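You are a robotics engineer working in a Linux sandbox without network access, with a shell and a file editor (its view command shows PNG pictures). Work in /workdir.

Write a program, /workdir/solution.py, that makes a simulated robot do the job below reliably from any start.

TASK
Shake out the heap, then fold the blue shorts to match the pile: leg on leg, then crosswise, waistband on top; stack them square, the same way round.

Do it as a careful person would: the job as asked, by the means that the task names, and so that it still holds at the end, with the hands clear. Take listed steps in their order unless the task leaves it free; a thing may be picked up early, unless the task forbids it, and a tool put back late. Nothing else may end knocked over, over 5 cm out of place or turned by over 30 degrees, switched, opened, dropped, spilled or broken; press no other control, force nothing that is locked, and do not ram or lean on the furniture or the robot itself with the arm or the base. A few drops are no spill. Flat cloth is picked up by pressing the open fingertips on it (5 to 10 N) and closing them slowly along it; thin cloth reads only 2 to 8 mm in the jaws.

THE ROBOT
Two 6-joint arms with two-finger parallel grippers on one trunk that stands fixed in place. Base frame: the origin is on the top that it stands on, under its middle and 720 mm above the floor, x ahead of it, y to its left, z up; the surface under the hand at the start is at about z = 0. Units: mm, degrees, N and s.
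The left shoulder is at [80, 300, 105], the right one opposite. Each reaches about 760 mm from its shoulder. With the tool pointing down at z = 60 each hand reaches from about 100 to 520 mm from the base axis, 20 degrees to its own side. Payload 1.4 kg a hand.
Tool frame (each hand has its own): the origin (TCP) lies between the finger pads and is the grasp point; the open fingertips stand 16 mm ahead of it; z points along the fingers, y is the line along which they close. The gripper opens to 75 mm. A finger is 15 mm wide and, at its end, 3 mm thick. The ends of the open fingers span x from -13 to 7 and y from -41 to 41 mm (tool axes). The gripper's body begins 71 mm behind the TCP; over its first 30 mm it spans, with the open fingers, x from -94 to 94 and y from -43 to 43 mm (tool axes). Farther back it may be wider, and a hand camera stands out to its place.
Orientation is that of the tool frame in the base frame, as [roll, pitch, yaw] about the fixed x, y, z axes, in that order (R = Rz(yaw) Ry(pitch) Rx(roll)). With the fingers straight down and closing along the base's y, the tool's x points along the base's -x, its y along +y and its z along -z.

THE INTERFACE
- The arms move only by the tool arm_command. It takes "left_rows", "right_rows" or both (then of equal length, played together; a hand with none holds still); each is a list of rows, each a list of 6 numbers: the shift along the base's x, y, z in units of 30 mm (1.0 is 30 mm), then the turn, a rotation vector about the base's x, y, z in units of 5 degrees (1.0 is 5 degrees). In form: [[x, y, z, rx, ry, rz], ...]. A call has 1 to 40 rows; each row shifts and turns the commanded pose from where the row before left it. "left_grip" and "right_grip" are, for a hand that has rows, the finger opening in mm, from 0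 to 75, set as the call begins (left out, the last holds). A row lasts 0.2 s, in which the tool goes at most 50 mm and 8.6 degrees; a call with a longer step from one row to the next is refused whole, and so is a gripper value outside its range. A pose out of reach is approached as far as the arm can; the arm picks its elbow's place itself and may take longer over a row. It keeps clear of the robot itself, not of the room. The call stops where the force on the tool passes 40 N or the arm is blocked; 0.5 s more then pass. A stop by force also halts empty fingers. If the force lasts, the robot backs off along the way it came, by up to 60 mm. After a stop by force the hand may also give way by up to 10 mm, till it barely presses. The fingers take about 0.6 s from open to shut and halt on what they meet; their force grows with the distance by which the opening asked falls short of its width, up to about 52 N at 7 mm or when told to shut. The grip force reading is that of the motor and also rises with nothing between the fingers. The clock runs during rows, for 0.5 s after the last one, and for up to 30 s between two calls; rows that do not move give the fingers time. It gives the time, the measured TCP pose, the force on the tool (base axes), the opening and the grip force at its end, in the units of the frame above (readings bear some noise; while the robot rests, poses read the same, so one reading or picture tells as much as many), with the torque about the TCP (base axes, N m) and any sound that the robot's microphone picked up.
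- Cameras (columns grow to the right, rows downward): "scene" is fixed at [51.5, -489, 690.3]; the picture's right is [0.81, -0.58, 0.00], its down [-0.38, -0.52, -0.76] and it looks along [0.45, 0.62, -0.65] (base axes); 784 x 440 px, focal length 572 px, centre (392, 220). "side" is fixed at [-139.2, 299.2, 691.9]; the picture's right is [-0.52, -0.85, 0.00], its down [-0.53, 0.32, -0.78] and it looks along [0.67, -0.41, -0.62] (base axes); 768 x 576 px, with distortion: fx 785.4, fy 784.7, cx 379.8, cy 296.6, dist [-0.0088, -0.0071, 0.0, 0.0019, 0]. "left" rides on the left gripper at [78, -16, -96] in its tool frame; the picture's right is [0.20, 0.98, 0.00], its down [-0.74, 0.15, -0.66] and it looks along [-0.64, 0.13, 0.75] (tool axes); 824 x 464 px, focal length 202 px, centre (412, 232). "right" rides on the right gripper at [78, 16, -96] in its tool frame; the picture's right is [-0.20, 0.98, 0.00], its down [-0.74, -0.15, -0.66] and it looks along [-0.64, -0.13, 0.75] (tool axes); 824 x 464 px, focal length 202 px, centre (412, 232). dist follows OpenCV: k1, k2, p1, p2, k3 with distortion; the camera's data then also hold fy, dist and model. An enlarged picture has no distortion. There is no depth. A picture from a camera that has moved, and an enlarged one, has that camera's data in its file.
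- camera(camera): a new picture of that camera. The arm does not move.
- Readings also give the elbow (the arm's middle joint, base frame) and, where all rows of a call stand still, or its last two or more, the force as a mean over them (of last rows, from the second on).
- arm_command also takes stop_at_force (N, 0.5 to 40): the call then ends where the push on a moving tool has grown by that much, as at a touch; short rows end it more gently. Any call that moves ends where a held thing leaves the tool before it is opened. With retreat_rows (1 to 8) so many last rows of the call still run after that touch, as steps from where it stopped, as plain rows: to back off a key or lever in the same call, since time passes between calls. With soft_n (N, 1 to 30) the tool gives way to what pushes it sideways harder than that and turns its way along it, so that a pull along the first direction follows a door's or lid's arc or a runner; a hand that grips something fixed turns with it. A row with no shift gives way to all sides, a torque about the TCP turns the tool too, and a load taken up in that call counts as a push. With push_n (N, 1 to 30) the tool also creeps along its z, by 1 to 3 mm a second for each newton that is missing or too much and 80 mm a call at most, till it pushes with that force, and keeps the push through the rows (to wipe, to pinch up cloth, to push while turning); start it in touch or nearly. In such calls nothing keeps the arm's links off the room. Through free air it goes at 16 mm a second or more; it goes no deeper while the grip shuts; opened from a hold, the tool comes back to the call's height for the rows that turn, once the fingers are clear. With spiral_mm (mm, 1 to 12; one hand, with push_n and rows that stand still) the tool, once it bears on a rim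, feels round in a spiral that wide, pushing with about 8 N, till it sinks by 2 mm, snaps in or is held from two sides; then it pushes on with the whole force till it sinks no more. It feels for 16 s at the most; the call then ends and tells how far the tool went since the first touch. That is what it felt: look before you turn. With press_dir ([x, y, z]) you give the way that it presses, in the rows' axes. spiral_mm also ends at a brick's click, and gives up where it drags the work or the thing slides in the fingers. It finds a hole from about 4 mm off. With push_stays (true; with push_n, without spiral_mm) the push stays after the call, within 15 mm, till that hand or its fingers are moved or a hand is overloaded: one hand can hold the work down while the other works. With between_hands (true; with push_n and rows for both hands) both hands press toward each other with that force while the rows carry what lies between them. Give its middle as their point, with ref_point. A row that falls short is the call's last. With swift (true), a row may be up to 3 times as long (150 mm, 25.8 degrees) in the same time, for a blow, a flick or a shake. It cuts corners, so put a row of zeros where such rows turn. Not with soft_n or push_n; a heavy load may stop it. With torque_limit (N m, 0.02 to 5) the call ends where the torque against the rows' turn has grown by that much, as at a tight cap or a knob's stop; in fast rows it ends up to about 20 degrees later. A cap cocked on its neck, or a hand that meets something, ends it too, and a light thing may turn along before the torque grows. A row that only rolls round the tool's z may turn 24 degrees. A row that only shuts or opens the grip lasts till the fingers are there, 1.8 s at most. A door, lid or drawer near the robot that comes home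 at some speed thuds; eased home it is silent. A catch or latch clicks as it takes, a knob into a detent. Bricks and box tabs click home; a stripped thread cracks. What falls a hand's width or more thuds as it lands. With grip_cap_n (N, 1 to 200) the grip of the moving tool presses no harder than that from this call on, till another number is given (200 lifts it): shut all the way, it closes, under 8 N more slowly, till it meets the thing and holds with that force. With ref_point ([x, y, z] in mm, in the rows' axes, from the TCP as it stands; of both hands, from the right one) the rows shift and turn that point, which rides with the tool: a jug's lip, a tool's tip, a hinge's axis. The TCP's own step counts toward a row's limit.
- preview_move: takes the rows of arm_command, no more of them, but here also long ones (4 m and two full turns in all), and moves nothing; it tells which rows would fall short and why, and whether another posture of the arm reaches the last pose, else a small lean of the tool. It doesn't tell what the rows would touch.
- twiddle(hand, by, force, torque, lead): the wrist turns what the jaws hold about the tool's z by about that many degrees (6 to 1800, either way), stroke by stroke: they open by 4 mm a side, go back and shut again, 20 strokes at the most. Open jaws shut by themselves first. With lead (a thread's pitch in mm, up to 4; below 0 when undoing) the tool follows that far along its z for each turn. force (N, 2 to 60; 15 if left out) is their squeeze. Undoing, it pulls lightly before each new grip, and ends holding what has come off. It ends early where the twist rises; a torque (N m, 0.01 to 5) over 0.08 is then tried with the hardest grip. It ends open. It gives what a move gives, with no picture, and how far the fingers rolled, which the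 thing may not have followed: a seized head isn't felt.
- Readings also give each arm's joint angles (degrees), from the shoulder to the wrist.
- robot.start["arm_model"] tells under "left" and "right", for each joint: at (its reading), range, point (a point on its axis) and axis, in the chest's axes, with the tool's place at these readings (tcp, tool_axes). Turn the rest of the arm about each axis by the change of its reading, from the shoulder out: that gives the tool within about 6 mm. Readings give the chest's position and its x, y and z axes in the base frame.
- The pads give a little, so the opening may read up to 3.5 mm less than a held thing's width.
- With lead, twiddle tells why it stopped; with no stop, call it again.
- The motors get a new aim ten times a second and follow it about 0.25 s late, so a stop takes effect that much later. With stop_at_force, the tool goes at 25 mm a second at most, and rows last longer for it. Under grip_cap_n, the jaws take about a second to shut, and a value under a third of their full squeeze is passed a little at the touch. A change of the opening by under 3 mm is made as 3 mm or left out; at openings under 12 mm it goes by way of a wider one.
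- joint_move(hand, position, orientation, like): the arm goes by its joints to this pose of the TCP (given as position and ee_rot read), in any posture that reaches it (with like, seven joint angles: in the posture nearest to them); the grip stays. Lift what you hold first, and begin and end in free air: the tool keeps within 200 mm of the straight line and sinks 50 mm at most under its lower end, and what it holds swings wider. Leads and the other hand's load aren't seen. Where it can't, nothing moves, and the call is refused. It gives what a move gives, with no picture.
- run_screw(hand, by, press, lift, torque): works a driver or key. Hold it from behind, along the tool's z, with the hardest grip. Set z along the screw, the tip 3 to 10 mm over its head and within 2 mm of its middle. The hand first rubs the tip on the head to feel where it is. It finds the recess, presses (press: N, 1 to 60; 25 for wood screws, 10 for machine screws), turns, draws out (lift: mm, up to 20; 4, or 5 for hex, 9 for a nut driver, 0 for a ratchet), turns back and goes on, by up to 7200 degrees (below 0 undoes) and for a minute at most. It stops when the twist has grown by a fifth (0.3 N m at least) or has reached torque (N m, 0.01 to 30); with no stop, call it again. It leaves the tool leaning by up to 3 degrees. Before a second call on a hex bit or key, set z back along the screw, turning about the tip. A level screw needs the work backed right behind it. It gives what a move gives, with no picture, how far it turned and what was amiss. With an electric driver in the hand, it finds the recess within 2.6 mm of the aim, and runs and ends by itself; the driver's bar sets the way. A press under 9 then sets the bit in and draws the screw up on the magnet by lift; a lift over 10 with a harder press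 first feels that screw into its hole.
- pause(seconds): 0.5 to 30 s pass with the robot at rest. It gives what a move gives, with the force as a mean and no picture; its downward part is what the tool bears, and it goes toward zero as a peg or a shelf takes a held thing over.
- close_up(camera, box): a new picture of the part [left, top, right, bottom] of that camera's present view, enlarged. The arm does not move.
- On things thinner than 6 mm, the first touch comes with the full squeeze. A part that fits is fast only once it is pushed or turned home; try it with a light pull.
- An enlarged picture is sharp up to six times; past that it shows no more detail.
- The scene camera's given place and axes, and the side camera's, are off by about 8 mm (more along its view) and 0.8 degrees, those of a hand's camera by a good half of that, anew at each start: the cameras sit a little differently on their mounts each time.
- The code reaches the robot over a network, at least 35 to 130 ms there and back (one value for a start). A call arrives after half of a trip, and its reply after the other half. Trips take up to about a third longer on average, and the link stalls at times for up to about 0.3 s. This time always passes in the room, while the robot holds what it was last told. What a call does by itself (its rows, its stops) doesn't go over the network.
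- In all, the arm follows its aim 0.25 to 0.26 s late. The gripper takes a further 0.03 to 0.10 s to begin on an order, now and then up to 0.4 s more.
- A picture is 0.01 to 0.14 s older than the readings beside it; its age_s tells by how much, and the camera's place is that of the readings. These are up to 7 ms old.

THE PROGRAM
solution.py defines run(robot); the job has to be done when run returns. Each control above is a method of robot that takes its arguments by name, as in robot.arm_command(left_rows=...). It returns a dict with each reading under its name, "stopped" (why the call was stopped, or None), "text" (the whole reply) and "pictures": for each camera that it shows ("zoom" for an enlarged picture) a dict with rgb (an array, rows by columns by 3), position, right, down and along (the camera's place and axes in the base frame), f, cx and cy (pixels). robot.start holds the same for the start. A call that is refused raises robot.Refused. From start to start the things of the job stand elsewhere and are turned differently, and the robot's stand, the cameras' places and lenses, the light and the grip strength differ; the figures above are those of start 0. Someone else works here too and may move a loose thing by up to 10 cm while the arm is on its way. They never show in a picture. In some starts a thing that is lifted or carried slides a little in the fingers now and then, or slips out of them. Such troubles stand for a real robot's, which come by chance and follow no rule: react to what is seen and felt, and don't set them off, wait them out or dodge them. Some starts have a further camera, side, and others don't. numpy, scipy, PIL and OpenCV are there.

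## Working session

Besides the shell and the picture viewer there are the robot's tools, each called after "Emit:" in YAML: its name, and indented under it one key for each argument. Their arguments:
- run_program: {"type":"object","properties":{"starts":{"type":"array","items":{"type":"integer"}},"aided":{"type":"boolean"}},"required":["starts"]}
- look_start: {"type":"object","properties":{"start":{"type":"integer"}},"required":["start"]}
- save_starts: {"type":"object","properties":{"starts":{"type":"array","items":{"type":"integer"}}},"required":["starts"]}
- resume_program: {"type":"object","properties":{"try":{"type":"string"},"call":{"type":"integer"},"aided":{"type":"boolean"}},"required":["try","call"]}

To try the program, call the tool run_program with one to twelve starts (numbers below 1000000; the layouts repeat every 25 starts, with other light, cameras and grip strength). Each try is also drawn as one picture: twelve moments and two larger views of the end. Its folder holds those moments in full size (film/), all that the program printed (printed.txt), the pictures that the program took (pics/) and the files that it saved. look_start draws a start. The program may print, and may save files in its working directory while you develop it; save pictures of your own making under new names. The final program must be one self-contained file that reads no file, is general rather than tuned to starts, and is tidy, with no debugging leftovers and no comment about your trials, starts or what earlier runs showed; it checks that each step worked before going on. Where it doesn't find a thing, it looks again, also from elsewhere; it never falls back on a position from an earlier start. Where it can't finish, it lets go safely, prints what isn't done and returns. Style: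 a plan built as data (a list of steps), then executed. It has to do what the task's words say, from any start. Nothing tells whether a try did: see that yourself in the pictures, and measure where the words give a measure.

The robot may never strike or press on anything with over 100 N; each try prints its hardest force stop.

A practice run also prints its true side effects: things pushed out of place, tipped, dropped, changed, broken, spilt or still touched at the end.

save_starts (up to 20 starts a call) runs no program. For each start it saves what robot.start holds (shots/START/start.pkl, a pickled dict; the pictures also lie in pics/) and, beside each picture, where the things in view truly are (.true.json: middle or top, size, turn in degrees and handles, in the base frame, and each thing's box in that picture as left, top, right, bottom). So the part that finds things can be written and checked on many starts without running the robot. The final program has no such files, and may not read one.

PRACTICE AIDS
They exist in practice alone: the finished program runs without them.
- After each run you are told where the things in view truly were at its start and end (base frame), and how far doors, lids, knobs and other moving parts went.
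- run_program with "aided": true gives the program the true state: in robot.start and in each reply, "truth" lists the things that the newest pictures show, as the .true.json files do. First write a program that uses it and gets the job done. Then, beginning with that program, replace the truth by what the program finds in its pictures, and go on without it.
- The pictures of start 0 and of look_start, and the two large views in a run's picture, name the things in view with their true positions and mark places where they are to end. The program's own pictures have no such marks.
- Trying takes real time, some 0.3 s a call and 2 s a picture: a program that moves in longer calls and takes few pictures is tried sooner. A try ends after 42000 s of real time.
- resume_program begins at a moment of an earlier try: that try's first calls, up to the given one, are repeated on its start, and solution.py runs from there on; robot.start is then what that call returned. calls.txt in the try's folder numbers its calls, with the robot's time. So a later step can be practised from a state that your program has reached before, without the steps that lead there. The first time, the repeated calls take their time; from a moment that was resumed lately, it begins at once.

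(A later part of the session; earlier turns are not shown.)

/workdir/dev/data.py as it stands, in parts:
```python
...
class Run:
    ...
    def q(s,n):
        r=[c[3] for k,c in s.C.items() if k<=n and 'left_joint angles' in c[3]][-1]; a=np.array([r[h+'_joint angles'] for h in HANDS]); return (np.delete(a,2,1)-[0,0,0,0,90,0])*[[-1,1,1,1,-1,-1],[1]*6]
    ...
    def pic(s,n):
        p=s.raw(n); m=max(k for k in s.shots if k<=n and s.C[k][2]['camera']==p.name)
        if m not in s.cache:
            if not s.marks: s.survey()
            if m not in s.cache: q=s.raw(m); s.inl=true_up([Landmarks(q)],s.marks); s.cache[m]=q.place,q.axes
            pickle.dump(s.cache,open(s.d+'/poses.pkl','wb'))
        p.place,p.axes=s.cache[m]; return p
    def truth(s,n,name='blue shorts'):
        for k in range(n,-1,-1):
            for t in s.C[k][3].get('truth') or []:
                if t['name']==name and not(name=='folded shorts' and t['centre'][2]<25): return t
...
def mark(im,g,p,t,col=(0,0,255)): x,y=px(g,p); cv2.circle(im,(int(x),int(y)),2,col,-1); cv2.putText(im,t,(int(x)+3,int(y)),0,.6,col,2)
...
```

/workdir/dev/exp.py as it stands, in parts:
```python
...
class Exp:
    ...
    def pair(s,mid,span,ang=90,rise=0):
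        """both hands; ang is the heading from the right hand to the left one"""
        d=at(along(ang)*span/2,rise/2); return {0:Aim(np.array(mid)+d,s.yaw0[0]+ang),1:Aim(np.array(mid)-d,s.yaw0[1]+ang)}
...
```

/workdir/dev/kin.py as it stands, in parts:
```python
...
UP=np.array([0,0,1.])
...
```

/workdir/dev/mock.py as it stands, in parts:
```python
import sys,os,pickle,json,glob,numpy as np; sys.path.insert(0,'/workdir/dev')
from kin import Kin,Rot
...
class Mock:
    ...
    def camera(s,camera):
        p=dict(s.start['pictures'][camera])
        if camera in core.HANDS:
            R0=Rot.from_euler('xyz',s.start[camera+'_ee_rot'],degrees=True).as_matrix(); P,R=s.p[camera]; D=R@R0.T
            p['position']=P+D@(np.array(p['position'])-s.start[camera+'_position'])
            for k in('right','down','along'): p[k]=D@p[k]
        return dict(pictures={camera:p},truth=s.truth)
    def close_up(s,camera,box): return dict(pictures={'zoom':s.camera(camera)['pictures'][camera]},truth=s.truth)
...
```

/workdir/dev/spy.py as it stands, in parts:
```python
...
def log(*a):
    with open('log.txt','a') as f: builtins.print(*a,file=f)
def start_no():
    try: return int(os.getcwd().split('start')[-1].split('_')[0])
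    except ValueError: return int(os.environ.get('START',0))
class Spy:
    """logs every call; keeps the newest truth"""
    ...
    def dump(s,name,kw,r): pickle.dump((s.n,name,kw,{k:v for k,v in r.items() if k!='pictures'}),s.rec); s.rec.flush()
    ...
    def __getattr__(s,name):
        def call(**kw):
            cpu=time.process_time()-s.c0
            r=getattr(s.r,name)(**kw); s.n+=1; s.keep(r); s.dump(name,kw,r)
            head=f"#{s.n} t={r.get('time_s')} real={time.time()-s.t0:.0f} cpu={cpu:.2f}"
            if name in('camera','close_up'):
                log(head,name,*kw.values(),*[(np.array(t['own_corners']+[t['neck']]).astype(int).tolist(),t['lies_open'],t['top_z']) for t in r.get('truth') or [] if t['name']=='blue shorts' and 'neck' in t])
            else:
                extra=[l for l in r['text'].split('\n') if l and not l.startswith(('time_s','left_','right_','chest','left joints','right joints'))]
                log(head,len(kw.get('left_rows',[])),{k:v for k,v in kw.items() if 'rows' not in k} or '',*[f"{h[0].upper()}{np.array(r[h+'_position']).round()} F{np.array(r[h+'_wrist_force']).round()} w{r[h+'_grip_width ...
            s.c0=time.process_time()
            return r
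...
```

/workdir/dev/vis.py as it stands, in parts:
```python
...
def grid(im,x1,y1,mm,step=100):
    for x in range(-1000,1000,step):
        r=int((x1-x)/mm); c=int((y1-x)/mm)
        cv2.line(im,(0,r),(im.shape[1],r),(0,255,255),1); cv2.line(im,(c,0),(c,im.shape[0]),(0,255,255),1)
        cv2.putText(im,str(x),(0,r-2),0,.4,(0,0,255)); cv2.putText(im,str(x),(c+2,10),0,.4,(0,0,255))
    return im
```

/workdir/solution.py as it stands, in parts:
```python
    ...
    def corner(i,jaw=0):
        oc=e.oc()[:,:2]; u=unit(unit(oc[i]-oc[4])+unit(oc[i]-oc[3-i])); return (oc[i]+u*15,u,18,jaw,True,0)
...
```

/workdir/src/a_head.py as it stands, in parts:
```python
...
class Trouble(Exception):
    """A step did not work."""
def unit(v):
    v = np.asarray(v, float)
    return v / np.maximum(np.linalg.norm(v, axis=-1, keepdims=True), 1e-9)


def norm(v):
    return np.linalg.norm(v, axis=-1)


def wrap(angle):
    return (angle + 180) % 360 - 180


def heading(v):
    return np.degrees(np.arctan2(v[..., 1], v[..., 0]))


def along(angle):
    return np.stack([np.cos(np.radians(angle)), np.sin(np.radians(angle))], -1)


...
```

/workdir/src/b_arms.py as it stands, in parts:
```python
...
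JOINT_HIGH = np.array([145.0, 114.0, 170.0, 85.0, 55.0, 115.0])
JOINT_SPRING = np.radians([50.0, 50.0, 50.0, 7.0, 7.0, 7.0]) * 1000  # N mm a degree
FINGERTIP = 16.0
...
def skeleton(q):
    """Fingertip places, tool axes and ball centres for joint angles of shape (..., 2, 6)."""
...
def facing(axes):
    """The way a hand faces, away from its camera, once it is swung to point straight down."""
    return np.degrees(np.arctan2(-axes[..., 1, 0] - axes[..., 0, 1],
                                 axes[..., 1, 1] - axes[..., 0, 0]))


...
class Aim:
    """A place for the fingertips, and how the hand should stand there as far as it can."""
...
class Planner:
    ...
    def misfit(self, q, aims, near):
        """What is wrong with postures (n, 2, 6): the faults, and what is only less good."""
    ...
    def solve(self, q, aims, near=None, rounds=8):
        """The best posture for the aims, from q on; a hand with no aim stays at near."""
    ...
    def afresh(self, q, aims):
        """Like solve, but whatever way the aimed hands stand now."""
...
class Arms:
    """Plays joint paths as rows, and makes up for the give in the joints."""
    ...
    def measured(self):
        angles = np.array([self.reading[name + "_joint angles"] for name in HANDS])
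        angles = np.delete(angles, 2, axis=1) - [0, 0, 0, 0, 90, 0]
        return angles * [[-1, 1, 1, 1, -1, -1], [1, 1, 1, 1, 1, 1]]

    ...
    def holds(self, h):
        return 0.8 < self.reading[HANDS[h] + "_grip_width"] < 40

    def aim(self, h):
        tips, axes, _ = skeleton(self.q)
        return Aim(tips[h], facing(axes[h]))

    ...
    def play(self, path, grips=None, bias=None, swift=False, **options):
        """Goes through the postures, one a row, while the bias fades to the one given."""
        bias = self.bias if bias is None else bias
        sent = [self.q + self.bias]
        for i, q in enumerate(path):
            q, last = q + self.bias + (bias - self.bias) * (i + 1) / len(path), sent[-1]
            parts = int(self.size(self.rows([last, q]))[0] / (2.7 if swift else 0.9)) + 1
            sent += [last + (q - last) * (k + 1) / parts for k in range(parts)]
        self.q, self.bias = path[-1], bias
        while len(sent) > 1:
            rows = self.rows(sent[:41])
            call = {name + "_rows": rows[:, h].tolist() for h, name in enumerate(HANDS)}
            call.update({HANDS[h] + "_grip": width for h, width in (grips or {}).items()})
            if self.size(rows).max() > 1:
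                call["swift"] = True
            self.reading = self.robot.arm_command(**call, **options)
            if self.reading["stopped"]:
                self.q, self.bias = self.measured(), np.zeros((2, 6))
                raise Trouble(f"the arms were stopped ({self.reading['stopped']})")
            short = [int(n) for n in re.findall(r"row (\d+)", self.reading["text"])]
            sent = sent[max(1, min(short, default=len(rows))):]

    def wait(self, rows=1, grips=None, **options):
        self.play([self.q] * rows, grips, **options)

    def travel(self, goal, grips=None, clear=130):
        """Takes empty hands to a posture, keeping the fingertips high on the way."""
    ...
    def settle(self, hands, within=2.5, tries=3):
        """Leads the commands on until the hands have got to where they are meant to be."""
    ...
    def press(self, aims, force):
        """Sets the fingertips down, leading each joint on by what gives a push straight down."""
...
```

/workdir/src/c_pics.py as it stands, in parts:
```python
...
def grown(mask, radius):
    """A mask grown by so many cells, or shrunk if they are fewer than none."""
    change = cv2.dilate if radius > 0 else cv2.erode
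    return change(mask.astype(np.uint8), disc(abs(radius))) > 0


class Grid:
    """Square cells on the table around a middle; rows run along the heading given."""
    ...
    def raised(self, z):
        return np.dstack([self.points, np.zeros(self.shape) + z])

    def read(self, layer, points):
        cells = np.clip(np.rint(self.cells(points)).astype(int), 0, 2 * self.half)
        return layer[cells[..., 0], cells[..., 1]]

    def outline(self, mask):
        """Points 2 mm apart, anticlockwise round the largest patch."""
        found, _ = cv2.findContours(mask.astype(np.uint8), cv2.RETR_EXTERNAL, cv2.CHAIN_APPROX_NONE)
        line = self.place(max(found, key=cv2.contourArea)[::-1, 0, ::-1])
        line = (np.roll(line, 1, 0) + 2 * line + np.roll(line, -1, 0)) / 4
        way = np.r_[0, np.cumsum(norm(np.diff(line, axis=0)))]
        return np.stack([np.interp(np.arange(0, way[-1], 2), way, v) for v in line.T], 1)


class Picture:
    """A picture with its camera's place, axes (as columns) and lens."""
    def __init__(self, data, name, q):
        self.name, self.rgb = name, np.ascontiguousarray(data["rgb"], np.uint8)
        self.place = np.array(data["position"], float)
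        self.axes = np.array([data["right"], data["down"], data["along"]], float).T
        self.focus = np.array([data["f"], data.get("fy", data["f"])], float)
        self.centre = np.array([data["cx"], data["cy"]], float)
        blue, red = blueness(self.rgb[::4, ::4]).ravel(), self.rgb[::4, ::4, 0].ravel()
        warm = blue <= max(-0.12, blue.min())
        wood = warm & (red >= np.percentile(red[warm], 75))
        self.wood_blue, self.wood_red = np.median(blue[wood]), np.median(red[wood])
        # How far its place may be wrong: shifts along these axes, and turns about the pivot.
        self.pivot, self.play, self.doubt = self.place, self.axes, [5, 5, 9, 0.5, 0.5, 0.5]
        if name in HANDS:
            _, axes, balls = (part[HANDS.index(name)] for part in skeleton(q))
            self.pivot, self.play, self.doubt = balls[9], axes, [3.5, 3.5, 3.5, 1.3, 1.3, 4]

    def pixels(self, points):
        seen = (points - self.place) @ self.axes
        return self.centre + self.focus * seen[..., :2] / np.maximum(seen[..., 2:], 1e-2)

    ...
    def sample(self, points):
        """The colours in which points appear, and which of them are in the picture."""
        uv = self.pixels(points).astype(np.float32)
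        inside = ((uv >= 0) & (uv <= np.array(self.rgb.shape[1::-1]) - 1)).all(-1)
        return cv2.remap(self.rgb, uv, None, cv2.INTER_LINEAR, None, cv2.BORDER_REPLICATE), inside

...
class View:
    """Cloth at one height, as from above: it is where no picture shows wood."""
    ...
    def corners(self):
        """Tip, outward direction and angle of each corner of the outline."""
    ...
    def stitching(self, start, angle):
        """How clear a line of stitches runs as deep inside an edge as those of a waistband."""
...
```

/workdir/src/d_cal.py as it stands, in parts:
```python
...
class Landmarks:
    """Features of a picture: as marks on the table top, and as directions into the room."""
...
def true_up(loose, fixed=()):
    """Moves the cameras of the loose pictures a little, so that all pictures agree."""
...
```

```bash
cd /workdir && sed -i 's/\[::-1, 0, ::-1\])/[:, 0, ::-1])/' src/c_pics.py && cat > dev/t.py <<'E'
from data import *
for k in (0,1,2):
  for s in [25,33,10,23,4,6,5,20,3,11]:
    R=Run('010',s); t=R.truth(5,'folded shorts'); pile=np.array(t['centre'][:2]); g=Grid((400,pile[1]+430),(330,330),2)
    n=[n for n in R.zooms if n>=16 and R.C[n][2]['camera']=='left' and R.truth(n)['top_z']<300][k]
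    pics=[R.pic(n)]+([R.pic(n+2)] if n+2 in R.zooms else []); v=View(g,pics,barred=(g.points[...,1]<pile[1]+160)&(g.points[...,0]>pile[0]-150)); oc=np.array(R.truth(n)['own_corners']); o=[]
    for tip,out,a in v.corners():
        st=[v.stitching(tip,heading(out)+180+k*a/2) for k in(1,-1)]; d=norm(oc[:,:2]-tip); o.append(f"{'HHWW'[d.argmin()] if d.min()<40 else ''}{a:.0f}:{max(st)*1000:.0f}")
    print(s,n,*o)
E
python3 dev/t.py
```

```text
25 16 W103:19 120:0 133:25 H124:2 H116:1 W129:3 126:21
33 16 W110:77 112:0 119:2 H118:3 H105:1 W119:0 134:47
10 16 W107:57 116:494 132:128 126:59 H115:0 H117:4 W126:3 131:107
23 16 W115:174 107:15 134:1 H112:3 H103:4 W129:2
4 16 W107:21 109:0 127:5 130:4 H121:5 H109:0 W128:1 130:11
6 16 W106:77 116:34 H118:0 H106:2 W124:2
5 16 W112:87 118:228 125:1 H120:44 H121:5 W122:4
20 16 W113:75 102:0 134:0 H114:0 H115:2 W126:5
3 16 W113:133 110:0 134:0 H120:2 H112:2 W127:5
11 16 W114:246 112:179 133:0 H121:7 H106:0 W119:0
25 33 W60:0 130:2 106:3 H91:4 W125:6 128:70
33 32 131:102 116:90 83:0 113:0 119:0 H92:3 W130:3
10 41 W90:27 99:0 93:0 116:4 W129:11
23 41 114:5 H125:0 122:0 H118:0 105:0 W117:32
4 42 W100:0 108:0 129:0 W113:2
6 41 W98:0 119:0 117:6 125:0 W101:0
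5 42 W87:0 97:36 115:0
20 42 51:0 122:2 84:77 113:4 W111:44
3 42 58:0 119:0 109:65 71:0 115:2 W105:53
11 41 86:11 117:1 103:0 80:2 128:0 W132:0
25 54 W133:605 W87:102 H123:3 H133:4 81:2 105:35 99:0 33:0
33 55 W70:0 H95:2 132:0 120:1 121:4 H114:1 120:1 106:3 104:2 W100:0
10 63 W75:43 H104:5 125:0 77:2 126:2 H99:0 W67:67
23 63 W90:0 H109:4 W99:60 134:61
4 64 W73:0 101:88 120:3 123:6 106:1 W95:75
6 64 W79:1 112:0 112:5 127:1 111:1 H98:2 W89:20
5 64 W80:84 133:0 128:0 W71:0
20 63 W83:61 129:0 107:3 79:4 H132:3 108:7 W50:0
3 64 W61:4 92:5 H124:0 76:0 W84:42
11 63 W64:0 97:3 133:0 132:3 H91:0 W73:36
```

```bash
cd /workdir && cat > src/e_eyes.py <<'E'
# ---------------------------------------------------------------------------- looking

# Postures from which the hands' cameras look down on the table; the first sees its middle best.
LOOKS = np.array([[[-24, -21, 53, 83, -4, -87], [-26, 5, 61, 82, -54, 93]],
                  [[26, 5, 61, 82, 54, -93], [24, -21, 53, 83, 4, 87]],
                  [[66, -17, 90, 83, 36, -108], [-70, -10, 80, 83, -36, 105]]], float)
PARKED = np.array([[30, -10, 80, 80, 0, 0], [-30, -10, 80, 80, 0, 0]], float)


class Eyes:
    """Takes pictures, and brings them all into one frame."""

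    def __init__(self, robot, arms):
        self.robot, self.arms, self.marks = robot, arms, []

    def take(self, name):
        data = self.robot.camera(camera=name)["pictures"][name]
        return Picture(data, name, self.arms.measured())

    def enlarged(self, picture, points):
        """A sharper picture of these points, from a camera that has not moved since."""
        uv, size = picture.pixels(points), np.array(picture.rgb.shape[1::-1])
        low = np.clip(uv.min(0) - 15, 0, size - 60)
        high = np.clip(uv.max(0) + 15, low + 60, size)
        data = self.robot.close_up(camera=picture.name, box=[int(v) for v in (*low, *high)])
        large = Picture(data["pictures"]["zoom"], picture.name, self.arms.measured())
        large.place, large.axes, large.wood_blue = picture.place, picture.axes, picture.wood_blue
        return large

    def pose(self, looks, hands):
        goal = self.arms.q.copy()
        goal[list(hands)] = looks[list(hands)]
        self.arms.travel(goal, dict.fromkeys(hands, 75))
        self.arms.wait()
        return [Landmarks(self.take(HANDS[h])) for h in hands]

    def survey(self):
        self.marks = [mark for looks in LOOKS[::-1] for mark in self.pose(looks, (0, 1))]
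        self.marks.append(Landmarks(self.take("scene")))
        true_up(self.marks)
        return [mark.picture for mark in self.marks[:-1]]

    def look(self, looks, hands=(0, 1)):
        marks = self.pose(looks, hands)
        true_up(marks, self.marks)
        return [mark.picture for mark in marks]

    def shift(self, h, view, point):
        """Where a hand close above a point of a view sees it, less that point; and the misfit."""
        patch, field = Grid(point, 70, 2.0), Grid(point, 100, 2.0)
        weight = np.exp(-norm(patch.points - point) ** 2 / (2 * 35 ** 2))
        before = view.grid.read(view.sorts, patch.points) * weight / weight.sum()
        now = self.take(HANDS[h]).sort(field.raised(view.z))
        unlike = sum(cv2.matchTemplate(np.float32((now == -sort) + 0.05 * (now == 0)),
                                       np.float32(np.maximum(sort * before, 0)), cv2.TM_CCORR)
                     for sort in (1, -1))
        shifts = Grid((0, 0), 30, 2.0).points
        best = np.unravel_index((unlike + 2e-5 * norm(shifts) ** 2).argmin(), unlike.shape)
        return shifts[best], unlike[best]


E
cat > src/f_shapes.py <<'E'
# ---------------------------------------------------------------------------- the shorts' shapes

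# Outlines from the middle of the waistband: along the centre fold, then to the left of it.
HALVED = np.array([[0, 0], [290, 0], [470, 40], [470, 285], [275, 268], [45, 192], [0, 190]])
FOLDED = np.array([[0, 0], [268, 0], [268, 266], [70, 286], [70, 205], [45, 192], [0, 190]])


@dataclass
class Frame:
    origin: np.ndarray
    angle: float

    def place(self, local):
        return self.origin + np.asarray(local) @ along(self.angle + np.array([0, 90]))

    def local(self, points):
        return (points[..., :2] - self.origin) @ along(self.angle + np.array([0, 90])).T


def filled(grid, polygon):
    cells = np.rint(grid.cells(polygon)[:, ::-1] * 16).astype(np.int32)
    return cv2.fillPoly(np.zeros(grid.shape, np.uint8), [cells], 1, shift=4) > 0


def fit(view, shape):
    """The frame that lays a shape on the cloth of a view, and the share that they overlap."""
    moments = cv2.moments(np.float32(shape))
    middle = np.array([moments["m10"], moments["m01"]]) / moments["m00"]
    sides = np.roll(shape, -1, 0) - shape
    normals, fits = along(heading(sides) - 90), []
    for angle in range(0, 360, 30):
        frame = Frame(view.points.mean(0) - Frame(0, angle).place(middle), angle)
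        for scale in (60, 40, 30, 20, 15, 10, 7, 5, 5, 5):
            line = frame.local(view.outline[::3])
            t = np.clip(((line[:, None] - shape) * sides).sum(-1) / norm(sides) ** 2, 0, 1)
            gaps = norm(line[:, None] - shape - t[..., None] * sides)
            normal, weight = normals[gaps.argmin(1)], 1 / (1 + (gaps.min(1) / scale) ** 2)
            off = ((line - shape[gaps.argmin(1)]) * normal).sum(1)
            slope = np.c_[normal, line[:, 0] * normal[:, 1] - line[:, 1] * normal[:, 0]]
            step = np.linalg.lstsq(slope * weight[:, None], off * weight, rcond=None)[0]
            frame = Frame(frame.place(step[:2]), wrap(frame.angle + np.degrees(step[2])))
        mask = filled(view.grid, frame.place(shape))
        fits.append((frame, (mask & view.cloth).sum() / (mask | view.cloth).sum()))
    return max(fits, key=lambda pair: pair[1])


def other_waist_corner(view, grip):
    """The corner at the end of the taut waistband that trails from a grip."""
    line, found = view.outline, []
    for tip, outward, angle in view.corners():
        length = norm(at(tip, 15) - grip)
        chord = grip[:2] + np.linspace(0.4, 0.95, 12)[:, None] * (tip - grip[:2])
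        bend = cdist(chord, line).min(1).mean()
        if 270 < length < 410 and bend < 25:
            found.append((abs(length - 360) / 3 + bend + angle / 6, tip, outward))
    if not found:
        raise Trouble("the waistband does not trail from the hand")
    return min(found, key=lambda corner: corner[0])[1:]


def inner_hem_corners(view, waist):
    """The left and the right leg's corner at the gap between them, in the waist's frame."""
    line = waist.local(view.outline)
    hull = cv2.convexHull(np.float32(line))
    depth = np.array([cv2.pointPolygonTest(hull, tuple(p), True) for p in line])
    depth[(line[:, 0] < 100) | (abs(line[:, 1]) > 110)] = -99
    line = np.roll(line, -(depth - 0.25 * abs(line[:, 1])).argmax(), 0)
    left, right = line[:140], line[-140:]
    return left[(left @ [1, -0.8]).argmax()], right[(right @ [1, 0.8]).argmax()]


E
cat > dev/t.py <<'E'
from data import *
for s in [25,33,10,23,4,6,5,20,3,11]:
    R=Run('010',s); t=R.truth(5,'folded shorts'); pile=np.array(t['centre'][:2]); g=Grid((400,pile[1]+430),(330,330),2)
    G=Grid((250,-100),(500,700),3.); pics=[R.pic(n) for n in R.ref[:6]]; bar=np.zeros(G.shape,bool); t0=time.time()
    try:
        while True:
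            v=View(G,pics,40,bar); bar|=grown(v.cloth,3); f,iou=fit(v,FOLDED); T=Frame(pile,t['yaw']-90); print(s,v.points.mean(0),v.area,round(iou,2),T.local(f.origin),round(f.angle-T.angle,1))
    except Trouble: pass
    zs=[n for n in R.zooms if n>=16 and R.C[n][2]['camera']=='left' and R.truth(n)['top_z']<300]; n=zs[1]
    v=View(g,[R.pic(n)],barred=(g.points[...,1]<pile[1]+160)&(g.points[...,0]>pile[0]-150))
    try: tip,out=other_waist_corner(v,skeleton(R.q(n))[0][1]); print('  W2',tip-R.truth(n)['own_corners'][2][:2],heading(out).round(),R.truth(n)['own_corners'][2][2],round(time.time()-t0,1))
    except Trouble as e: print('  ',e)
E
python3 dev/t.py
```

```text
25 [ 443.5 -313.6] 69597.0 0.97 [-139.9 -142.2] -0.9
25 [417. 133.] 32220.0 0.46 [-53.3 235.1] 42.1
25 [ 144.7 -593.9] 11439.0 0.18 [-438.  -227.6] -93.6
   the waistband does not trail from the hand
33 [ 455.6 -374.7] 73053.0 0.94 [-130.9 -147.9] -0.5
33 [426.7  98.3] 32022.0 0.46 [115.4 296.8] 92.5
33 [ 170.1 -599.1] 11160.0 0.18 [-467.4 -434.4] -0.7
   the waistband does not trail from the hand
10 [ 455.4 -309.8] 68931.0 0.97 [-140.6 -141.3] -1.1
10 [441.  151.7] 31707.0 0.45 [ 35.8 262.1] 69.2
10 [ 133.5 -586.7] 10701.0 0.16 [-449.4 -235.6] -92.8
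  W2 [-0.4  8.2] 117.0 39.0 0.3
23 [ 449.3 -305.4] 71415.0 0.95 [-134.2 -146.9] -1.4
23 [424.4 214.8] 33219.0 0.48 [ -7.8 328.3] 49.8
   the waistband does not trail from the hand
4 [ 431.1 -386.8] 75528.0 0.92 [-145.3 -158.9] -1.8
4 [414.   97.6] 32067.0 0.45 [-184.7  309.8] 12.3
4 [  94.4 -591.1] 13626.0 0.2 [-214.8 -471.3] 90.3
  W2 [8.4 2.9] 81.0 27.0 0.3
6 [ 457.1 -366.5] 69660.0 0.96 [-129.4 -142.7] -0.4
6 [406.4 119.6] 31878.0 0.45 [137.2 337.5] 100.6
  W2 [ 124. -206.] -40.0 25.0 0.3
5 [ 413.5 -287.4] 70911.0 0.96 [-133.1 -141.3] -0.1
5 [437.5 200.3] 33147.0 0.47 [178.7 395.6] 109.8
5 [ 134.  -624.6] 18027.0 0.25 [-203.4 -539.4] 65.8
   the waistband does not trail from the hand
20 [ 407.5 -253.9] 58068.0 0.83 [-134.3 -120.5] 0.4
20 [472.3 216. ] 31464.0 0.45 [-13.5 266.6] 35.4
  W2 [ 6.2 20.8] 115.0 32.0 0.3
3 [ 400.2 -318.5] 70209.0 0.96 [-134.4 -144.6] -0.8
3 [427.7 197.3] 31590.0 0.45 [155.3 500.7] 143.4
  W2 [ 1.5 -4. ] 108.0 10.0 0.3
11 [ 395.9 -285.5] 71316.0 0.96 [-137.7 -146.2] -0.8
11 [456.1 175.7] 32598.0 0.47 [ 11.9 247.7] 33.3
11 [ 129.8 -628.8] 14166.0 0.19 [-261.8 -206.3] -166.1
  W2 [ 112.4 -241.5] -80.0 43.0 0.3
```

```bash
cd /workdir && python3 - <<'E'
f='src/c_pics.py'; s=open(f).read()
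s=s.replace('''        if name in HANDS:
            _, axes, balls = (part[HANDS.index(name)] for part in skeleton(q))
            self.pivot, self.play, self.doubt = balls[9], axes, [3.5, 3.5, 3.5, 1.3, 1.3, 4]
''','''        self.clear = np.ones(self.rgb.shape[:2], np.uint8)  # 0 where an arm is in the way
        for hand, axes, balls in zip(HANDS, *skeleton(q)[1:]):
            if hand == name:
                self.pivot, self.play, self.doubt = balls[9], axes, [3.5, 3.5, 3.5, 1.3, 1.3, 4]
            for ball in balls[:4 if hand == name else 9]:
                depth = (ball - self.place) @ self.axes[:, 2]
                if depth > 80:
                    middle = tuple(int(v) for v in self.pixels(ball))
                    cv2.circle(self.clear, middle, int(self.focus[0] * 55 / depth), 0, -1)
''')
s=s.replace('''        inside = ((uv >= 0) & (uv <= np.array(self.rgb.shape[1::-1]) - 1)).all(-1)
''','''        inside = cv2.remap(self.clear, uv, None, cv2.INTER_NEAREST) > 0
''').replace("which of them are in the picture","which of them are in view")
open(f,'w').write(s)
f='src/b_arms.py'; s=open(f).read()
s=s.replace("np.radians([50.0, 50.0, 50.0, 7.0, 7.0, 7.0])","np.radians([80.0, 80.0, 80.0, 10.0, 10.0, 10.0])")
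open(f,'w').write(s)
E
cat > src/g_hands.py <<'E'
# ---------------------------------------------------------------------------- handling cloth

@dataclass
class Pinch:
    point: np.ndarray
    ridge: float           # heading of the ridge that the jaws are to raise
    opening: float = 50.0
    turn: float = 0.0      # by how much the hand will turn afterwards
    lean: tuple = (0, 0)


def moved(aims, shift):
    return {h: replace(aim, point=aim.point + shift) for h, aim in aims.items()}


class Hands:
    """Pinches, carries, shakes and lets go of cloth."""

    def __init__(self, arms, eyes):
        self.arms, self.eyes, self.planner = arms, eyes, arms.planner
        self.held = set()
        self.twist = {}  # each hand's yaw against the line from the right hand to the left one

    def stance(self, pinches):
        """The cost, the posture and the aims of the best way to make these pinches."""
        kept = {h: self.arms.aim(h) for h in self.held - set(pinches)}
        rest = np.array([self.arms.q[h] if h in kept else PARKED[h] for h in (0, 1)])
        ways = []
        for flips in itertools.product((0, 180), repeat=len(pinches)):
            aims = {h: Aim(at(p.point, 0), wrap(p.ridge + flip), 1, p.lean)
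                    for (h, p), flip in zip(pinches.items(), flips)}
            q = self.planner.solve(self.planner.afresh(rest, aims), {**aims, **kept}, rest)
            faults, wishes = self.planner.cost(q, aims)
            rolls = sum(((q[h, 5] - p.turn / 2) / 60) ** 2 for h, p in pinches.items())
            ways.append((5 * faults + wishes + rolls, q, aims, kept))
        return min(ways, key=lambda way: way[0])

    def pinch(self, view, pinches, flat=True):
        arms = self.arms
        cost, q, aims, kept = self.stance(pinches)
        log("pinch", round(cost, 1), q.round().tolist(), {h: (a.point.round(), round(a.yaw), round(facing(skeleton(q)[1][h]))) for h, a in aims.items()})
        if cost > 150:
            raise Trouble("the cloth is out of reach")
        arms.travel(self.planner.solve(q, {**kept, **moved(aims, 55 * UP)}),
                    {h: p.opening for h, p in pinches.items()})
        arms.settle(aims, 6, 1)
        for h, p in pinches.items():
            shift, misfit = self.eyes.shift(h, view, p.point)
            log("shift", h, shift, round(float(misfit), 3))
            if flat:
                aims[h].point = at(p.point + shift, 0)
        arms.carry([{**kept, **moved(aims, 25 * UP)}], 25, keep_bias=True)
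        arms.settle(aims, 3, 2)
        arms.press(aims, 6)
        log("pressed", {h: arms.tips()[h] - aims[h].point for h in aims})
        arms.wait(1, dict.fromkeys(aims, 0), grip_cap_n=50)
        for h in aims: self.eyes.take(HANDS[h])
        self.held |= set(aims)
        self.carry([{**kept, **moved(aims, 50 * UP)}], 30)
        tips = arms.tips()
        self.twist = {h: arms.aim(h).yaw - heading(tips[0] - tips[1]) for h in (0, 1)}

    def check(self):
        for h in self.held:
            if not self.arms.holds(h):
                raise Trouble(f"the {HANDS[h]} hand holds no cloth")

    def carry(self, stops, step=40):
        self.arms.carry(stops, step)
        self.check()

    def span(self):
        return norm(np.subtract(*self.arms.tips()))

    def both(self, middle, span, angle=90.0):
        """Aims for both hands, the left one lying at that heading from the right one."""
        half = at(along(angle) * span / 2, 0)
        return {h: Aim(middle + side * half, self.twist[h] + angle) for h, side in enumerate((1, -1))}

    def shake(self, aims, times, stroke):
        top = self.arms.q
        low = self.planner.solve(top, moved(aims, stroke), rounds=15)
        self.arms.play([low, low, top, top] * times, swift=True)
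        self.check()

    def release(self, away=(0, 0, 70)):
        hands, self.held = self.held, set()
        if hands:
            self.arms.wait(1, dict.fromkeys(hands, 45))
            self.arms.carry([moved({h: self.arms.aim(h) for h in hands}, away)])


E
cat > dev/core.py <<'E'
import glob as _g
from spy import log
for _f in sorted(_g.glob('/workdir/src/*.py')): exec(compile(open(_f).read(),_f,'exec'))
E
cat > dev/exp.py <<'E'
from core import *
from spy import *
def show(g,rgb): return np.ascontiguousarray(rgb[::-1,::-1,::-1])
def px(g,p): return (2*g.half-g.cells(p))[...,::-1].round().astype(np.int32)
class Exp:
    def __init__(s,robot):
        s.r=Spy(robot); s.a=Arms(s.r); s.e=Eyes(s.r,s.a); s.h=Hands(s.a,s.e); s.k=0
    def survey(s):
        pics=s.e.survey(); G=Grid((250,-100),(500,700),3.); v=View(G,pics,40); s.pile,iou=fit(v,FOLDED); c=s.pile.place([136,145]); log('pile',s.pile,iou,s.r.truth['folded shorts'])
        s.a.planner.bumps=[(c,180,45)]; s.far=c[0]+210; s.y0=c[1]+170; s.grid=Grid((400,s.y0+240),(340,360),2.); s.bar=grown(filled(s.grid,s.pile.place(FOLDED)),12)
        return s.view(pics[-2:])
    def view(s,pics):
        v=View(s.grid,pics,barred=s.bar); P=np.vstack([np.c_[v.outline,v.outline[:,0]*0+z] for z in(0,40)])
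        return View(s.grid,[s.e.enlarged(p,P) for p in pics],barred=s.bar)
    def look(s,k=0,hands=(0,1)): return s.view(s.e.look(LOOKS[k],hands))
    def draw(s,v,name,pts=(),polys=()):
        g=v.grid; A=[p.sample(g.raised(v.z)) for p in v.pictures]; w=np.array([ok*(1+(p.sort(g.raised(v.z))!=0))/(300+norm(g.points-p.place[:2])) for p,(c,ok) in zip(v.pictures,A)])
        im=show(g,np.choose(w.argmax(0)[...,None],[c for c,ok in A])*(w.max(0)>0)[...,None])
        for P in polys: cv2.polylines(im,[px(g,np.array(P))],True,(0,255,255),1)
        for p in pts: cv2.circle(im,tuple(int(c) for c in px(g,p)),3,(0,0,255),-1)
        cv2.putText(im,f'{start_no()} {name} #{s.r.n}',(3,16),0,.55,(0,255,255),2); cv2.imwrite(f'v{s.k:02d}_{name}.jpg',im); s.k+=1
        pickle.dump((s.r.n,g.middle,g.half*g.cell,v.z,[(p.place,p.axes) for p in v.pictures]),open(f'v{s.k-1:02d}_{name}.pkl','wb'))
    def oc(s): t=s.r.truth['blue shorts']; return np.array(t['own_corners']+[t['neck']])
E
cat > solution.py <<'E'
import sys; sys.path.insert(0,'/workdir/dev')
from exp import *
STARTS=[25,33,12,9,10,23,4,6,5,20,3,11]
def run(robot):
    try: job(robot)
    except Trouble as t: log('TROUBLE',t); print(t)
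def job(robot):
    k=STARTS.index(start_no()); e=Exp(robot); a,h=e.a,e.h; v=e.survey(); far,y0=e.far,e.y0; iron=k%2; pull=k%3==2
    tip,out,_=min(v.corners(),key=lambda c:norm(c[0]-e.oc()[3,:2])); e.draw(v,'heap',[tip])
    h.pinch(v,{1:Pinch(tip-13*out,heading(out),50,0,-.3*out)})
    top={1:Aim(np.array([400,y0+150,620.]),30)}; h.carry([moved({1:a.aim(1)},[-30,-30,150]),top],70); h.shake(top,2,(50,0,-90))
    a.travel(np.array([LOOKS[2][0],a.q[1]])); h.carry([{1:Aim(np.array(p,float),40)} for p in[[400,min(y0+400,270),490],[330,y0+170,170],[200,y0+20,25]]],60)
    v=e.look(2,[0]); oc=e.oc()[:,:2]
    try: tip,out=other_waist_corner(v,a.tips()[1])
    except Trouble: tip=oc[2]+99
    e.draw(v,'trail',[tip,oc[2]])
    if norm(tip-oc[2])>40: out=unit(oc[2]-oc[3]); tip=oc[2]+12*out
    h.pinch(v,{0:Pinch(tip-16*out,heading(out),55)},False)
    yI=y0+215; xI=min(far-45,60+np.sqrt(575**2-(yI+300)**2)); span=min(h.span()+40,372)
    top=h.both(np.array([400,yI,570]),span); h.carry([h.both(at(a.tips().mean(0),300),h.span()),top],70); h.shake(top,3,(50,0,-90)); log('span',h.span()); span=min(span,h.span()+12)
    way=[[far+20,520],[far+20,330],[far-170,270]] if iron else [[far-30,500],[far-50,440],[far-220,280]]
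    if pull: way+=[[300,100],[180,14]]
    else:
        z=450-(xI-255); back=(z-80)/2; way+=[[xI-265,280],[255,z],[255+back,z-back],[175,14]]
    h.carry([h.both(np.array([x,yI,z]),span,84 if x<200 else 90) for x,z in way],45); t=a.tips()[:,:2]; waist=Frame(t.mean(0),heading(t[0]-t[1])-90); h.release()
    def features(v):
        line=waist.local(v.outline); M=waist.place([np.median(line[(abs(line[:,1])<30)&(line[:,0]<70),0]),0]); return M,inner_hem_corners(v,waist)
    v=e.look(); M,(Il,Ir)=features(v); e.draw(v,'spread',[M,waist.place(Il),waist.place(Ir)]); log('I',Il,Ir); ax=along(waist.angle)
    if pull:
        h.pinch(v,{0:Pinch(M+22*ax,waist.angle,50,-90)}); d=xI-170; h.carry([{0:replace(a.aim(0),point=np.array([170,yI,np.interp(d,[240,300,400],[300,250,150])]))}])
        v=e.look(0,[1]); Il,Ir=inner_hem_corners(v,waist); e.draw(v,'pulled',[waist.place(Il),waist.place(Ir)]); log('I',Il,Ir)
        if norm(Il-Ir)>40:
            h.pinch(v,{1:Pinch(waist.place(Ir+[-16,-12]),waist.angle+20,45)}); h.carry([{1:replace(a.aim(1),point=at(waist.place(Il+[-16,-8]),15))}]); h.held={1}; h.release(); h.held={0}
            v=e.look(0,[1]); Ir=Il; e.draw(v,'paired',[waist.place(Il)])
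        h.pinch(v,{1:Pinch(waist.place((Il+Ir)/2+[-22,0]),waist.angle,75,-90)})
    else:
        if norm(Il-Ir)>40:
            h.pinch(v,{0:Pinch(waist.place(Il+[-16,12]),waist.angle-20,45)}); h.carry([{0:replace(a.aim(0),point=at(waist.place(Ir+[-16,8]),15))}]); h.release()
            v=e.look(); M,I2=features(v); Il=Ir; e.draw(v,'paired',[M,*waist.place(I2)])
        h.pinch(v,{0:Pinch(M+22*ax,waist.angle,50,-90),1:Pinch(waist.place((Il+Ir)/2+[-22,0]),waist.angle,75,-90)})
    t=a.tips(); m=t.mean(0); ang=heading(t[0]-t[1])%360; span=min(norm(t[0]-t[1])+60,430); yM=y0+275
    top=h.both(np.array([390,yM,390]),440); h.carry([h.both(np.array([370,m[1],200]),span,ang-25),h.both(np.array([380,yM,330]),420,120),top],50); h.shake(top,2,(30,0,-60)); log('span',h.span()); span=min(440,h.span()+15)
    for c in('scene','left','right'): e.e.take(c)
    way=[[far+20,320],[far+20,130],[far-130,110]] if iron else [[far-30,300],[far-45,240],[far-200,90]]
    h.carry([h.both(np.array([x,yM,z]),span) for x,z in way+[[215,14]]],45); h.release()
    v=e.look(); f,iou=fit(v,HALVED); log('halved',f,iou); P=f.local(v.points); row=P[abs(P[:,0]-268)<10,1]; lo,hi=row.min(),row.max()
    ends=f.place([[268,hi-18],[268,lo+15]]); e.draw(v,f'half{iou*100:.0f}',ends,[f.place(HALVED)])
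    op=[36,50][k//2%2]; h.pinch(v,{i:Pinch(ends[i],f.angle,op,90) for i in(0,1)}); span=hi-lo-33+8; L=268-op/2
    stop=lambda s,z:h.both(at(e.pile.place([s,10+span/2]),z),span,e.pile.angle+90)
    h.carry([h.both(at(ends.mean(0),330),span,f.angle+90),stop(-20,L+90)],50)
    for c in('scene','left','right'): e.e.take(c)
    h.carry([stop(-5,L+45),stop(L-45,95),stop(L,60)],30); a.settle((0,1),4,1)
    for c in('left','right'): e.e.take(c)
    h.release(at(along(e.pile.angle)*15,60))
    pics=e.e.look(LOOKS[2],[1]); g=Grid(e.pile.place([136,145]),(255,270),1.5,e.pile.angle); v=View(g,[e.e.enlarged(pics[0],g.raised(50)[::20,::20].reshape(-1,3))],50); e.draw(v,'end',[],[e.pile.place(FOLDED)]); e.e.take('scene')
E
cat > dev/mock2.py <<'E'
# kinematic dry run with drawn cloth
import sys,os; sys.path.insert(0,'/workdir/dev'); sys.path.insert(0,'/workdir')
from mock import *; import exp; from core import *
os.environ['START']=sys.argv[1]; os.makedirs('/tmp/mock',exist_ok=True); os.chdir('/tmp/mock'); open('log.txt','w')
m=Mock(int(sys.argv[1])%25)
class Fake:
    def __init__(s,P): s.P=np.array(P,float); s.place=np.zeros(3); s.axes=np.eye(3)
    def sort(s,pts): return 2*filled(s.g,s.P).astype(np.float32)-1
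def fake(e,P): f=Fake(P); f.g=e.grid; return View(e.grid,[f])
def survey(s):
    t=s.r.truth['folded shorts']; s.pile=Frame(Frame(np.array(t['centre'][:2]),t['yaw']-90).place([-136,-145]),t['yaw']-90); c=s.pile.place([136,145])
    s.a.planner.bumps=[(c,180,45)]; s.far=c[0]+210; s.y0=c[1]+170; s.grid=Grid((400,s.y0+240),(340,360),2.); s.a.travel(LOOKS[0]); s.i=0
    return fake(s,s.oc()[3,:2]+[[-10,0],[90,-90],[190,0],[90,90]])
def look(s,k=0,hands=(0,1)):
    t=s.a.tips()[:,:2]; q=s.a.q.copy(); q[list(hands)]=LOOKS[k][list(hands)]; s.a.travel(q,dict.fromkeys(hands,75)); s.i+=1; f=Frame(t.mean(0),heading(t[0]-t[1])-90)
    if s.i==1: s.r.truth['blue shorts']['own_corners'][2]=list(t[1]+[80,340])+[0]; s.r.truth['blue shorts']['own_corners'][3]=list(t[1])+[0]; return fake(s,t[1]+[[0,0],[300,300],[80,340]])
    if s.i==2: yI=s.y0+215; L=min(s.far-45,60+np.sqrt(575**2-(yI+300)**2))-175; s.P=f.place([[-15,-190],[L,-250],[L,-15],[L-100,0],[L,15],[L,250],[-15,190]])
    if s.i==2 or len(hands)==1: return fake(s,s.P)
    return fake(s,Frame(t[0]+[-15,20],-90).place(HALVED))
exp.Exp.survey=survey; exp.Exp.look=look; exp.Exp.draw=lambda *a:0; exp.Eyes.shift=lambda *a:(np.zeros(2),0); exp.Eyes.look=lambda *a:sys.exit()
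import solution; solution.run(m)
E
python3 dev/mock2.py 33; grep -v camera /tmp/mock/log.txt | sed -E 's/real=[0-9]+ //; s/F\[0 0 0\]//g; s/arm_command//; s/\{.(left|right|swift)[^}]*\}//' | cut -c1-230
```

```text
#1 t=2.8 cpu=0.02 11  L[251. 180. 486.]  w75 R[ 415. -295.  408.]  w75  fault 0.0 jump 11 q [[-24, -21, 53, 83, -4, -87], [-26, 5, 61, 82, -54, 93]]
pinch 0.8 [[30.0, -10.0, 80.0, 80.0, 0.0, 0.0], [52.0, 40.0, 75.0, 57.0, 10.0, 50.0]] {1: (array([330.,  54.,   0.]), 0, 2)}
#2 t=5.6 cpu=0.05 11  L[290. 433. 275.]  w75 R[326.  54.  71.]  w50  fault 0.0 jump 10 q [[30, -10, 80, 80, 0, 0], [53, 36, 68, 66, 13, 52]]
shift 1 [0. 0.] 0.0
#3 t=6.8 cpu=0.01 3  L[290. 433. 275.]  w75 R[326.  54.  41.]  w50  fault 0.0 jump 2 q [[30, -10, 80, 80, 0, 0], [53, 38, 72, 61, 11, 52]]
#4 t=8.4 cpu=0.01 5  L[290. 433. 275.]  w75 R[319.  46.  -3.]  w50  fault 0.0 jump 1 q [[30, -10, 80, 80, 0, 0], [53, 41, 77, 56, 11, 52]]
pressed {1: array([ -7.3,  -9.1, -18.2])}
#5 t=9.2 cpu=0.00 1  L[290. 433. 275.]  w75 R[319.  46.  -3.]  w4  fault 0.0 jump 0 q [[30, -10, 80, 80, 0, 0], [53, 41, 77, 56, 11, 52]]
#7 t=10.6 cpu=0.01 4  L[290. 433. 275.]  w75 R[326.  54.  66.]  w4  fault 0.0 jump 3 q [[30, -10, 80, 80, 0, 0], [53, 36, 69, 65, 12, 52]]
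#8 t=13.8 cpu=0.07 13  L[290. 433. 275.]  w75 R[388. -50. 616.]  w4  fault 0.0 jump 13 q [[30, -10, 80, 80, 0, 0], [31, 10, 30, 36, -8, 34]]
#9 t=16.0 cpu=0.01 8  L[290. 433. 275.]  w75 R[388. -50. 616.]  w4  fault 0.0 jump 11 q [[30, -10, 80, 80, 0, 0], [31, 10, 30, 36, -8, 34]]
#10 t=19.0 cpu=0.02 12  L[280. 472. 324.]  w75 R[388. -50. 616.]  w4  fault 0.0 jump 12 q [[66, -17, 90, 83, 36, -108], [31, 10, 30, 36, -8, 34]]
#11 t=24.0 cpu=0.12 22  L[280. 472. 324.]  w75 R[ 200. -169.   41.]  w4  fault 0.0 jump 18 q [[66, -17, 90, 83, 36, -108], [42, -3, 127, 57, 0, 3]]
#12 t=24.8 cpu=0.00 1  L[280. 472. 324.]  w75 R[ 200. -169.   41.]  w4  fault 0.0 jump 0 q [[66, -17, 90, 83, 36, -108], [42, -3, 127, 57, 0, 3]]
pinch 0.1 [[-36.0, 16.0, 112.0, 54.0, -1.0, 22.0], [42.0, -3.0, 127.0, 57.0, 0.0, 3.0]] {0: (array([290., 156.,   0.]), -58, -58)}
#13 t=29.2 cpu=0.07 19  L[289. 157.  71.]  w55 R[ 200. -170.   41.]  w4  fault 0.0 jump 9 q [[-35, 9, 107, 63, 0, 23], [42, -3, 127, 57, 0, 3]]
shift 0 [0. 0.] 0.0
#14 t=30.4 cpu=0.01 3  L[290. 156.  41.]  w55 R[ 200. -170.   41.]  w4  fault 0.0 jump 2 q [[-36, 12, 111, 58, 0, 22], [42, -3, 128, 57, 0, 3]]
#15 t=32.0 cpu=0.01 5  L[288. 155.   7.]  w55 R[ 200. -170.   41.]  w4  fault 0.0 jump 2 q [[-36, 15, 115, 50, 0, 22], [42, -3, 128, 57, 0, 3]]
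pressed {0: array([-1.7, -0.9, -8.7])}
#16 t=32.8 cpu=0.00 1  L[288. 155.   7.]  w4 R[ 200. -170.   41.]  w4  fault 0.0 jump 0 q [[-36, 15, 115, 50, 0, 22], [42, -3, 128, 57, 0, 3]]
#18 t=34.2 cpu=0.01 4  L[289. 157.  66.]  w4 R[ 200. -170.   41.]  w4  fault 0.0 jump 4 q [[-35, 9, 108, 62, 0, 23], [42, -3, 128, 57, 0, 4]]
#19 t=37.4 cpu=0.19 13  L[385. 216. 571.]  w4 R[ 385. -167.  571.]  w4  fault 0.1 jump 17 q [[-26, 1, 30, 63, -10, 59], [34, 3, 30, 62, 11, -68]]
#20 t=40.4 cpu=0.01 12  L[385. 216. 571.]  w4 R[ 385. -167.  571.]  w4  fault 0.1 jump 9 q [[-26, 1, 30, 63, -10, 59], [34, 3, 30, 62, 11, -68]]
span 372.0882398201483
#21 t=49.0 cpu=0.23 40  L[198. 208.  29.]  w4 R[ 157. -158.   30.]  w4  fault 0.2 jump 16 q [[-38, 5, 126, 64, 2, 22], [53, 1, 129, 60, -1, 10]]
#22 t=49.8 cpu=0.00 1  L[198. 208.  29.]  w45 R[ 157. -158.   30.]  w45  fault 0.0 jump 0 q [[-38, 5, 126, 64, 2, 22], [53, 1, 129, 60, -1, 10]]
#23 t=51.2 cpu=0.03 4  L[195. 210. 100.]  w45 R[ 155. -160.  100.]  w45  fault 0.0 jump 6 q [[-39, -15, 123, 72, 1, 25], [53, -14, 122, 71, 0, 11]]
#24 t=54.4 cpu=0.03 13  L[251. 180. 486.]  w75 R[ 415. -295.  408.]  w75  fault 0.0 jump 11 q [[-24, -21, 53, 83, -4, -87], [-26, 5, 61, 82, -54, 93]]
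I [359.   14.8] [358.3 -16.7]
pinch 2.5 [[-58.0, 19.0, 108.0, 55.0, 3.0, -50.0], [34.0, 64.0, 32.0, 70.0, 10.0, 36.0]] {0: (array([182.,  24.,   0.]), -6, -7), 1: (array([510., -11.,   0.]), -6, -4)}
#25 t=57.0 cpu=0.08 10  L[183.  25.  71.]  w50 R[504. -10.  70.]  w75  fault 0.0 jump 9 q [[-58, 15, 100, 67, 3, -52], [35, 58, 30, 73, 13, 35]]
shift 0 [0. 0.] 0.0
shift 1 [0. 0.] 0.0
#26 t=58.2 cpu=0.01 3  L[183.  25.  41.]  w50 R[504. -10.  40.]  w75  fault 0.0 jump 3 q [[-58, 17, 105, 60, 3, -51], [34, 62, 30, 73, 12, 36]]
#27 t=59.8 cpu=0.01 5  L[186.  28.   5.]  w50 R[494. -17. -10.]  w75  fault 0.0 jump 2 q [[-58, 20, 109, 54, 2, -51], [34, 67, 31, 73, 10, 36]]
pressed {0: array([  3.2,   4.1, -10.7]), 1: array([-11.7,  -6.6, -25.3])}
#28 t=60.6 cpu=0.00 1  L[186.  28.   5.]  w4 R[494. -17. -10.]  w4  fault 0.0 jump 0 q [[-58, 20, 109, 54, 2, -51], [34, 67, 31, 73, 10, 36]]
#31 t=62.0 cpu=0.02 4  L[183.  25.  66.]  w4 R[504. -10.  65.]  w4  fault 0.0 jump 4 q [[-58, 16, 101, 66, 3, -51], [35, 59, 30, 73, 13, 36]]
#32 t=66.0 cpu=0.11 17  L[379. 306. 401.]  w4 R[ 380. -139.  402.]  w4  fault 0.0 jump 20 q [[-10, -5, 56, 85, -6, 90], [18, 1, 52, 85, -4, 115]]
#33 t=68.2 cpu=0.01 8  L[379. 306. 401.]  w4 R[ 380. -139.  402.]  w4  fault 0.0 jump 7 q [[-10, -5, 56, 85, -6, 90], [18, 1, 52, 85, -4, 115]]
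span 440.0959290181452
#37 t=74.6 cpu=0.16 29  L[216. 305.  30.]  w4 R[ 215. -135.   30.]  w4  fault 0.0 jump 17 q [[-13, -18, 142, 59, 1, 73], [36, -10, 136, 55, -1, 115]]
#38 t=75.4 cpu=0.00 1  L[216. 305.  30.]  w45 R[ 215. -135.   30.]  w45  fault 0.0 jump 0 q [[-13, -18, 142, 59, 1, 73], [36, -10, 136, 55, -1, 115]]
#39 t=76.8 cpu=0.02 4  L[215. 305. 100.]  w45 R[ 215. -135.  100.]  w45  fault 0.0 jump 5 q [[-14, -25, 130, 75, 0, 72], [36, -15, 124, 71, 0, 115]]
#40 t=80.2 cpu=0.02 14  L[251. 180. 486.]  w75 R[ 415. -295.  408.]  w75  fault 0.0 jump 15 q [[-24, -21, 53, 83, -4, -87], [-26, 5, 61, 82, -54, 93]]
halved Frame(origin=array([200. , 326.1]), angle=np.float64(-90.04135065327796)) 0.9992572418915573
pinch 1.7 [[-33.0, 45.0, 66.0, 63.0, 9.0, 57.0], [68.0, 32.0, 88.0, 54.0, -3.0, -22.0]] {0: (array([450.,  58.,   0.]), -90, -90), 1: (array([215.,  58.,   0.]), 90, 90)}
#41 t=84.0 cpu=0.13 16  L[450.  63.  70.]  w36 R[215.  54.  70.]  w36  fault 0.0 jump 12 q [[-30, 39, 63, 68, 15, 58], [66, 20, 93, 52, -7, -23]]
shift 0 [0. 0.] 0.0
shift 1 [0. 0.] 0.0
#42 t=85.2 cpu=0.02 3  L[450.  62.  40.]  w36 R[215.  54.  41.]  w36  fault 0.0 jump 2 q [[-32, 42, 65, 65, 11, 57], [66, 23, 95, 48, -6, -23]]
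#43 t=86.8 cpu=0.02 5  L[442.  65.  -3.]  w36 R[211.  49.   2.]  w36  fault 0.0 jump 3 q [[-33, 47, 66, 64, 8, 57], [67, 32, 92, 51, -4, -22]]
pressed {0: array([ -8.6,   4.5, -19.1]), 1: array([ -3.9,  -7.6, -14.2])}
#44 t=87.6 cpu=0.00 1  L[442.  65.  -3.]  w4 R[211.  49.   2.]  w4  fault 0.0 jump 0 q [[-33, 47, 66, 64, 8, 57], [67, 32, 92, 51, -4, -22]]
#47 t=89.0 cpu=0.02 4  L[450.  63.  65.]  w4 R[215.  54.  66.]  w4  fault 0.0 jump 4 q [[-30, 38, 66, 65, 16, 57], [66, 22, 90, 54, -6, -23]]
#48 t=94.8 cpu=0.24 26  L[ 273. -253.  348.]  w4 R[ 293. -502.  353.]  w4  fault 0.0 jump 18 q [[-64, 37, 31, 55, 2, -107], [-29, -11, 72, 85, 9, -115]]
#52 t=100.2 cpu=0.10 24  L[ 537. -233.   69.]  w4 R[ 567. -483.   76.]  w4  fault 0.0 jump 5 q [[-45, 70, 30, 26, -2, -89], [-14, 59, 30, 84, 4, -115]]
#55 t=101.0 cpu=0.00 1  L[ 537. -233.   69.]  w45 R[ 567. -483.   76.]  w45  fault 0.0 jump 0 q [[-45, 70, 30, 26, -2, -89], [-14, 59, 30, 84, 4, -115]]
#56 t=103.0 cpu=0.02 7  L[ 552. -232.  129.]  w45 R[ 579. -482.  135.]  w45  fault 0.0 jump 6 q [[-45, 66, 31, 27, -2, -115], [-15, 52, 30, 82, 1, -115]]
```

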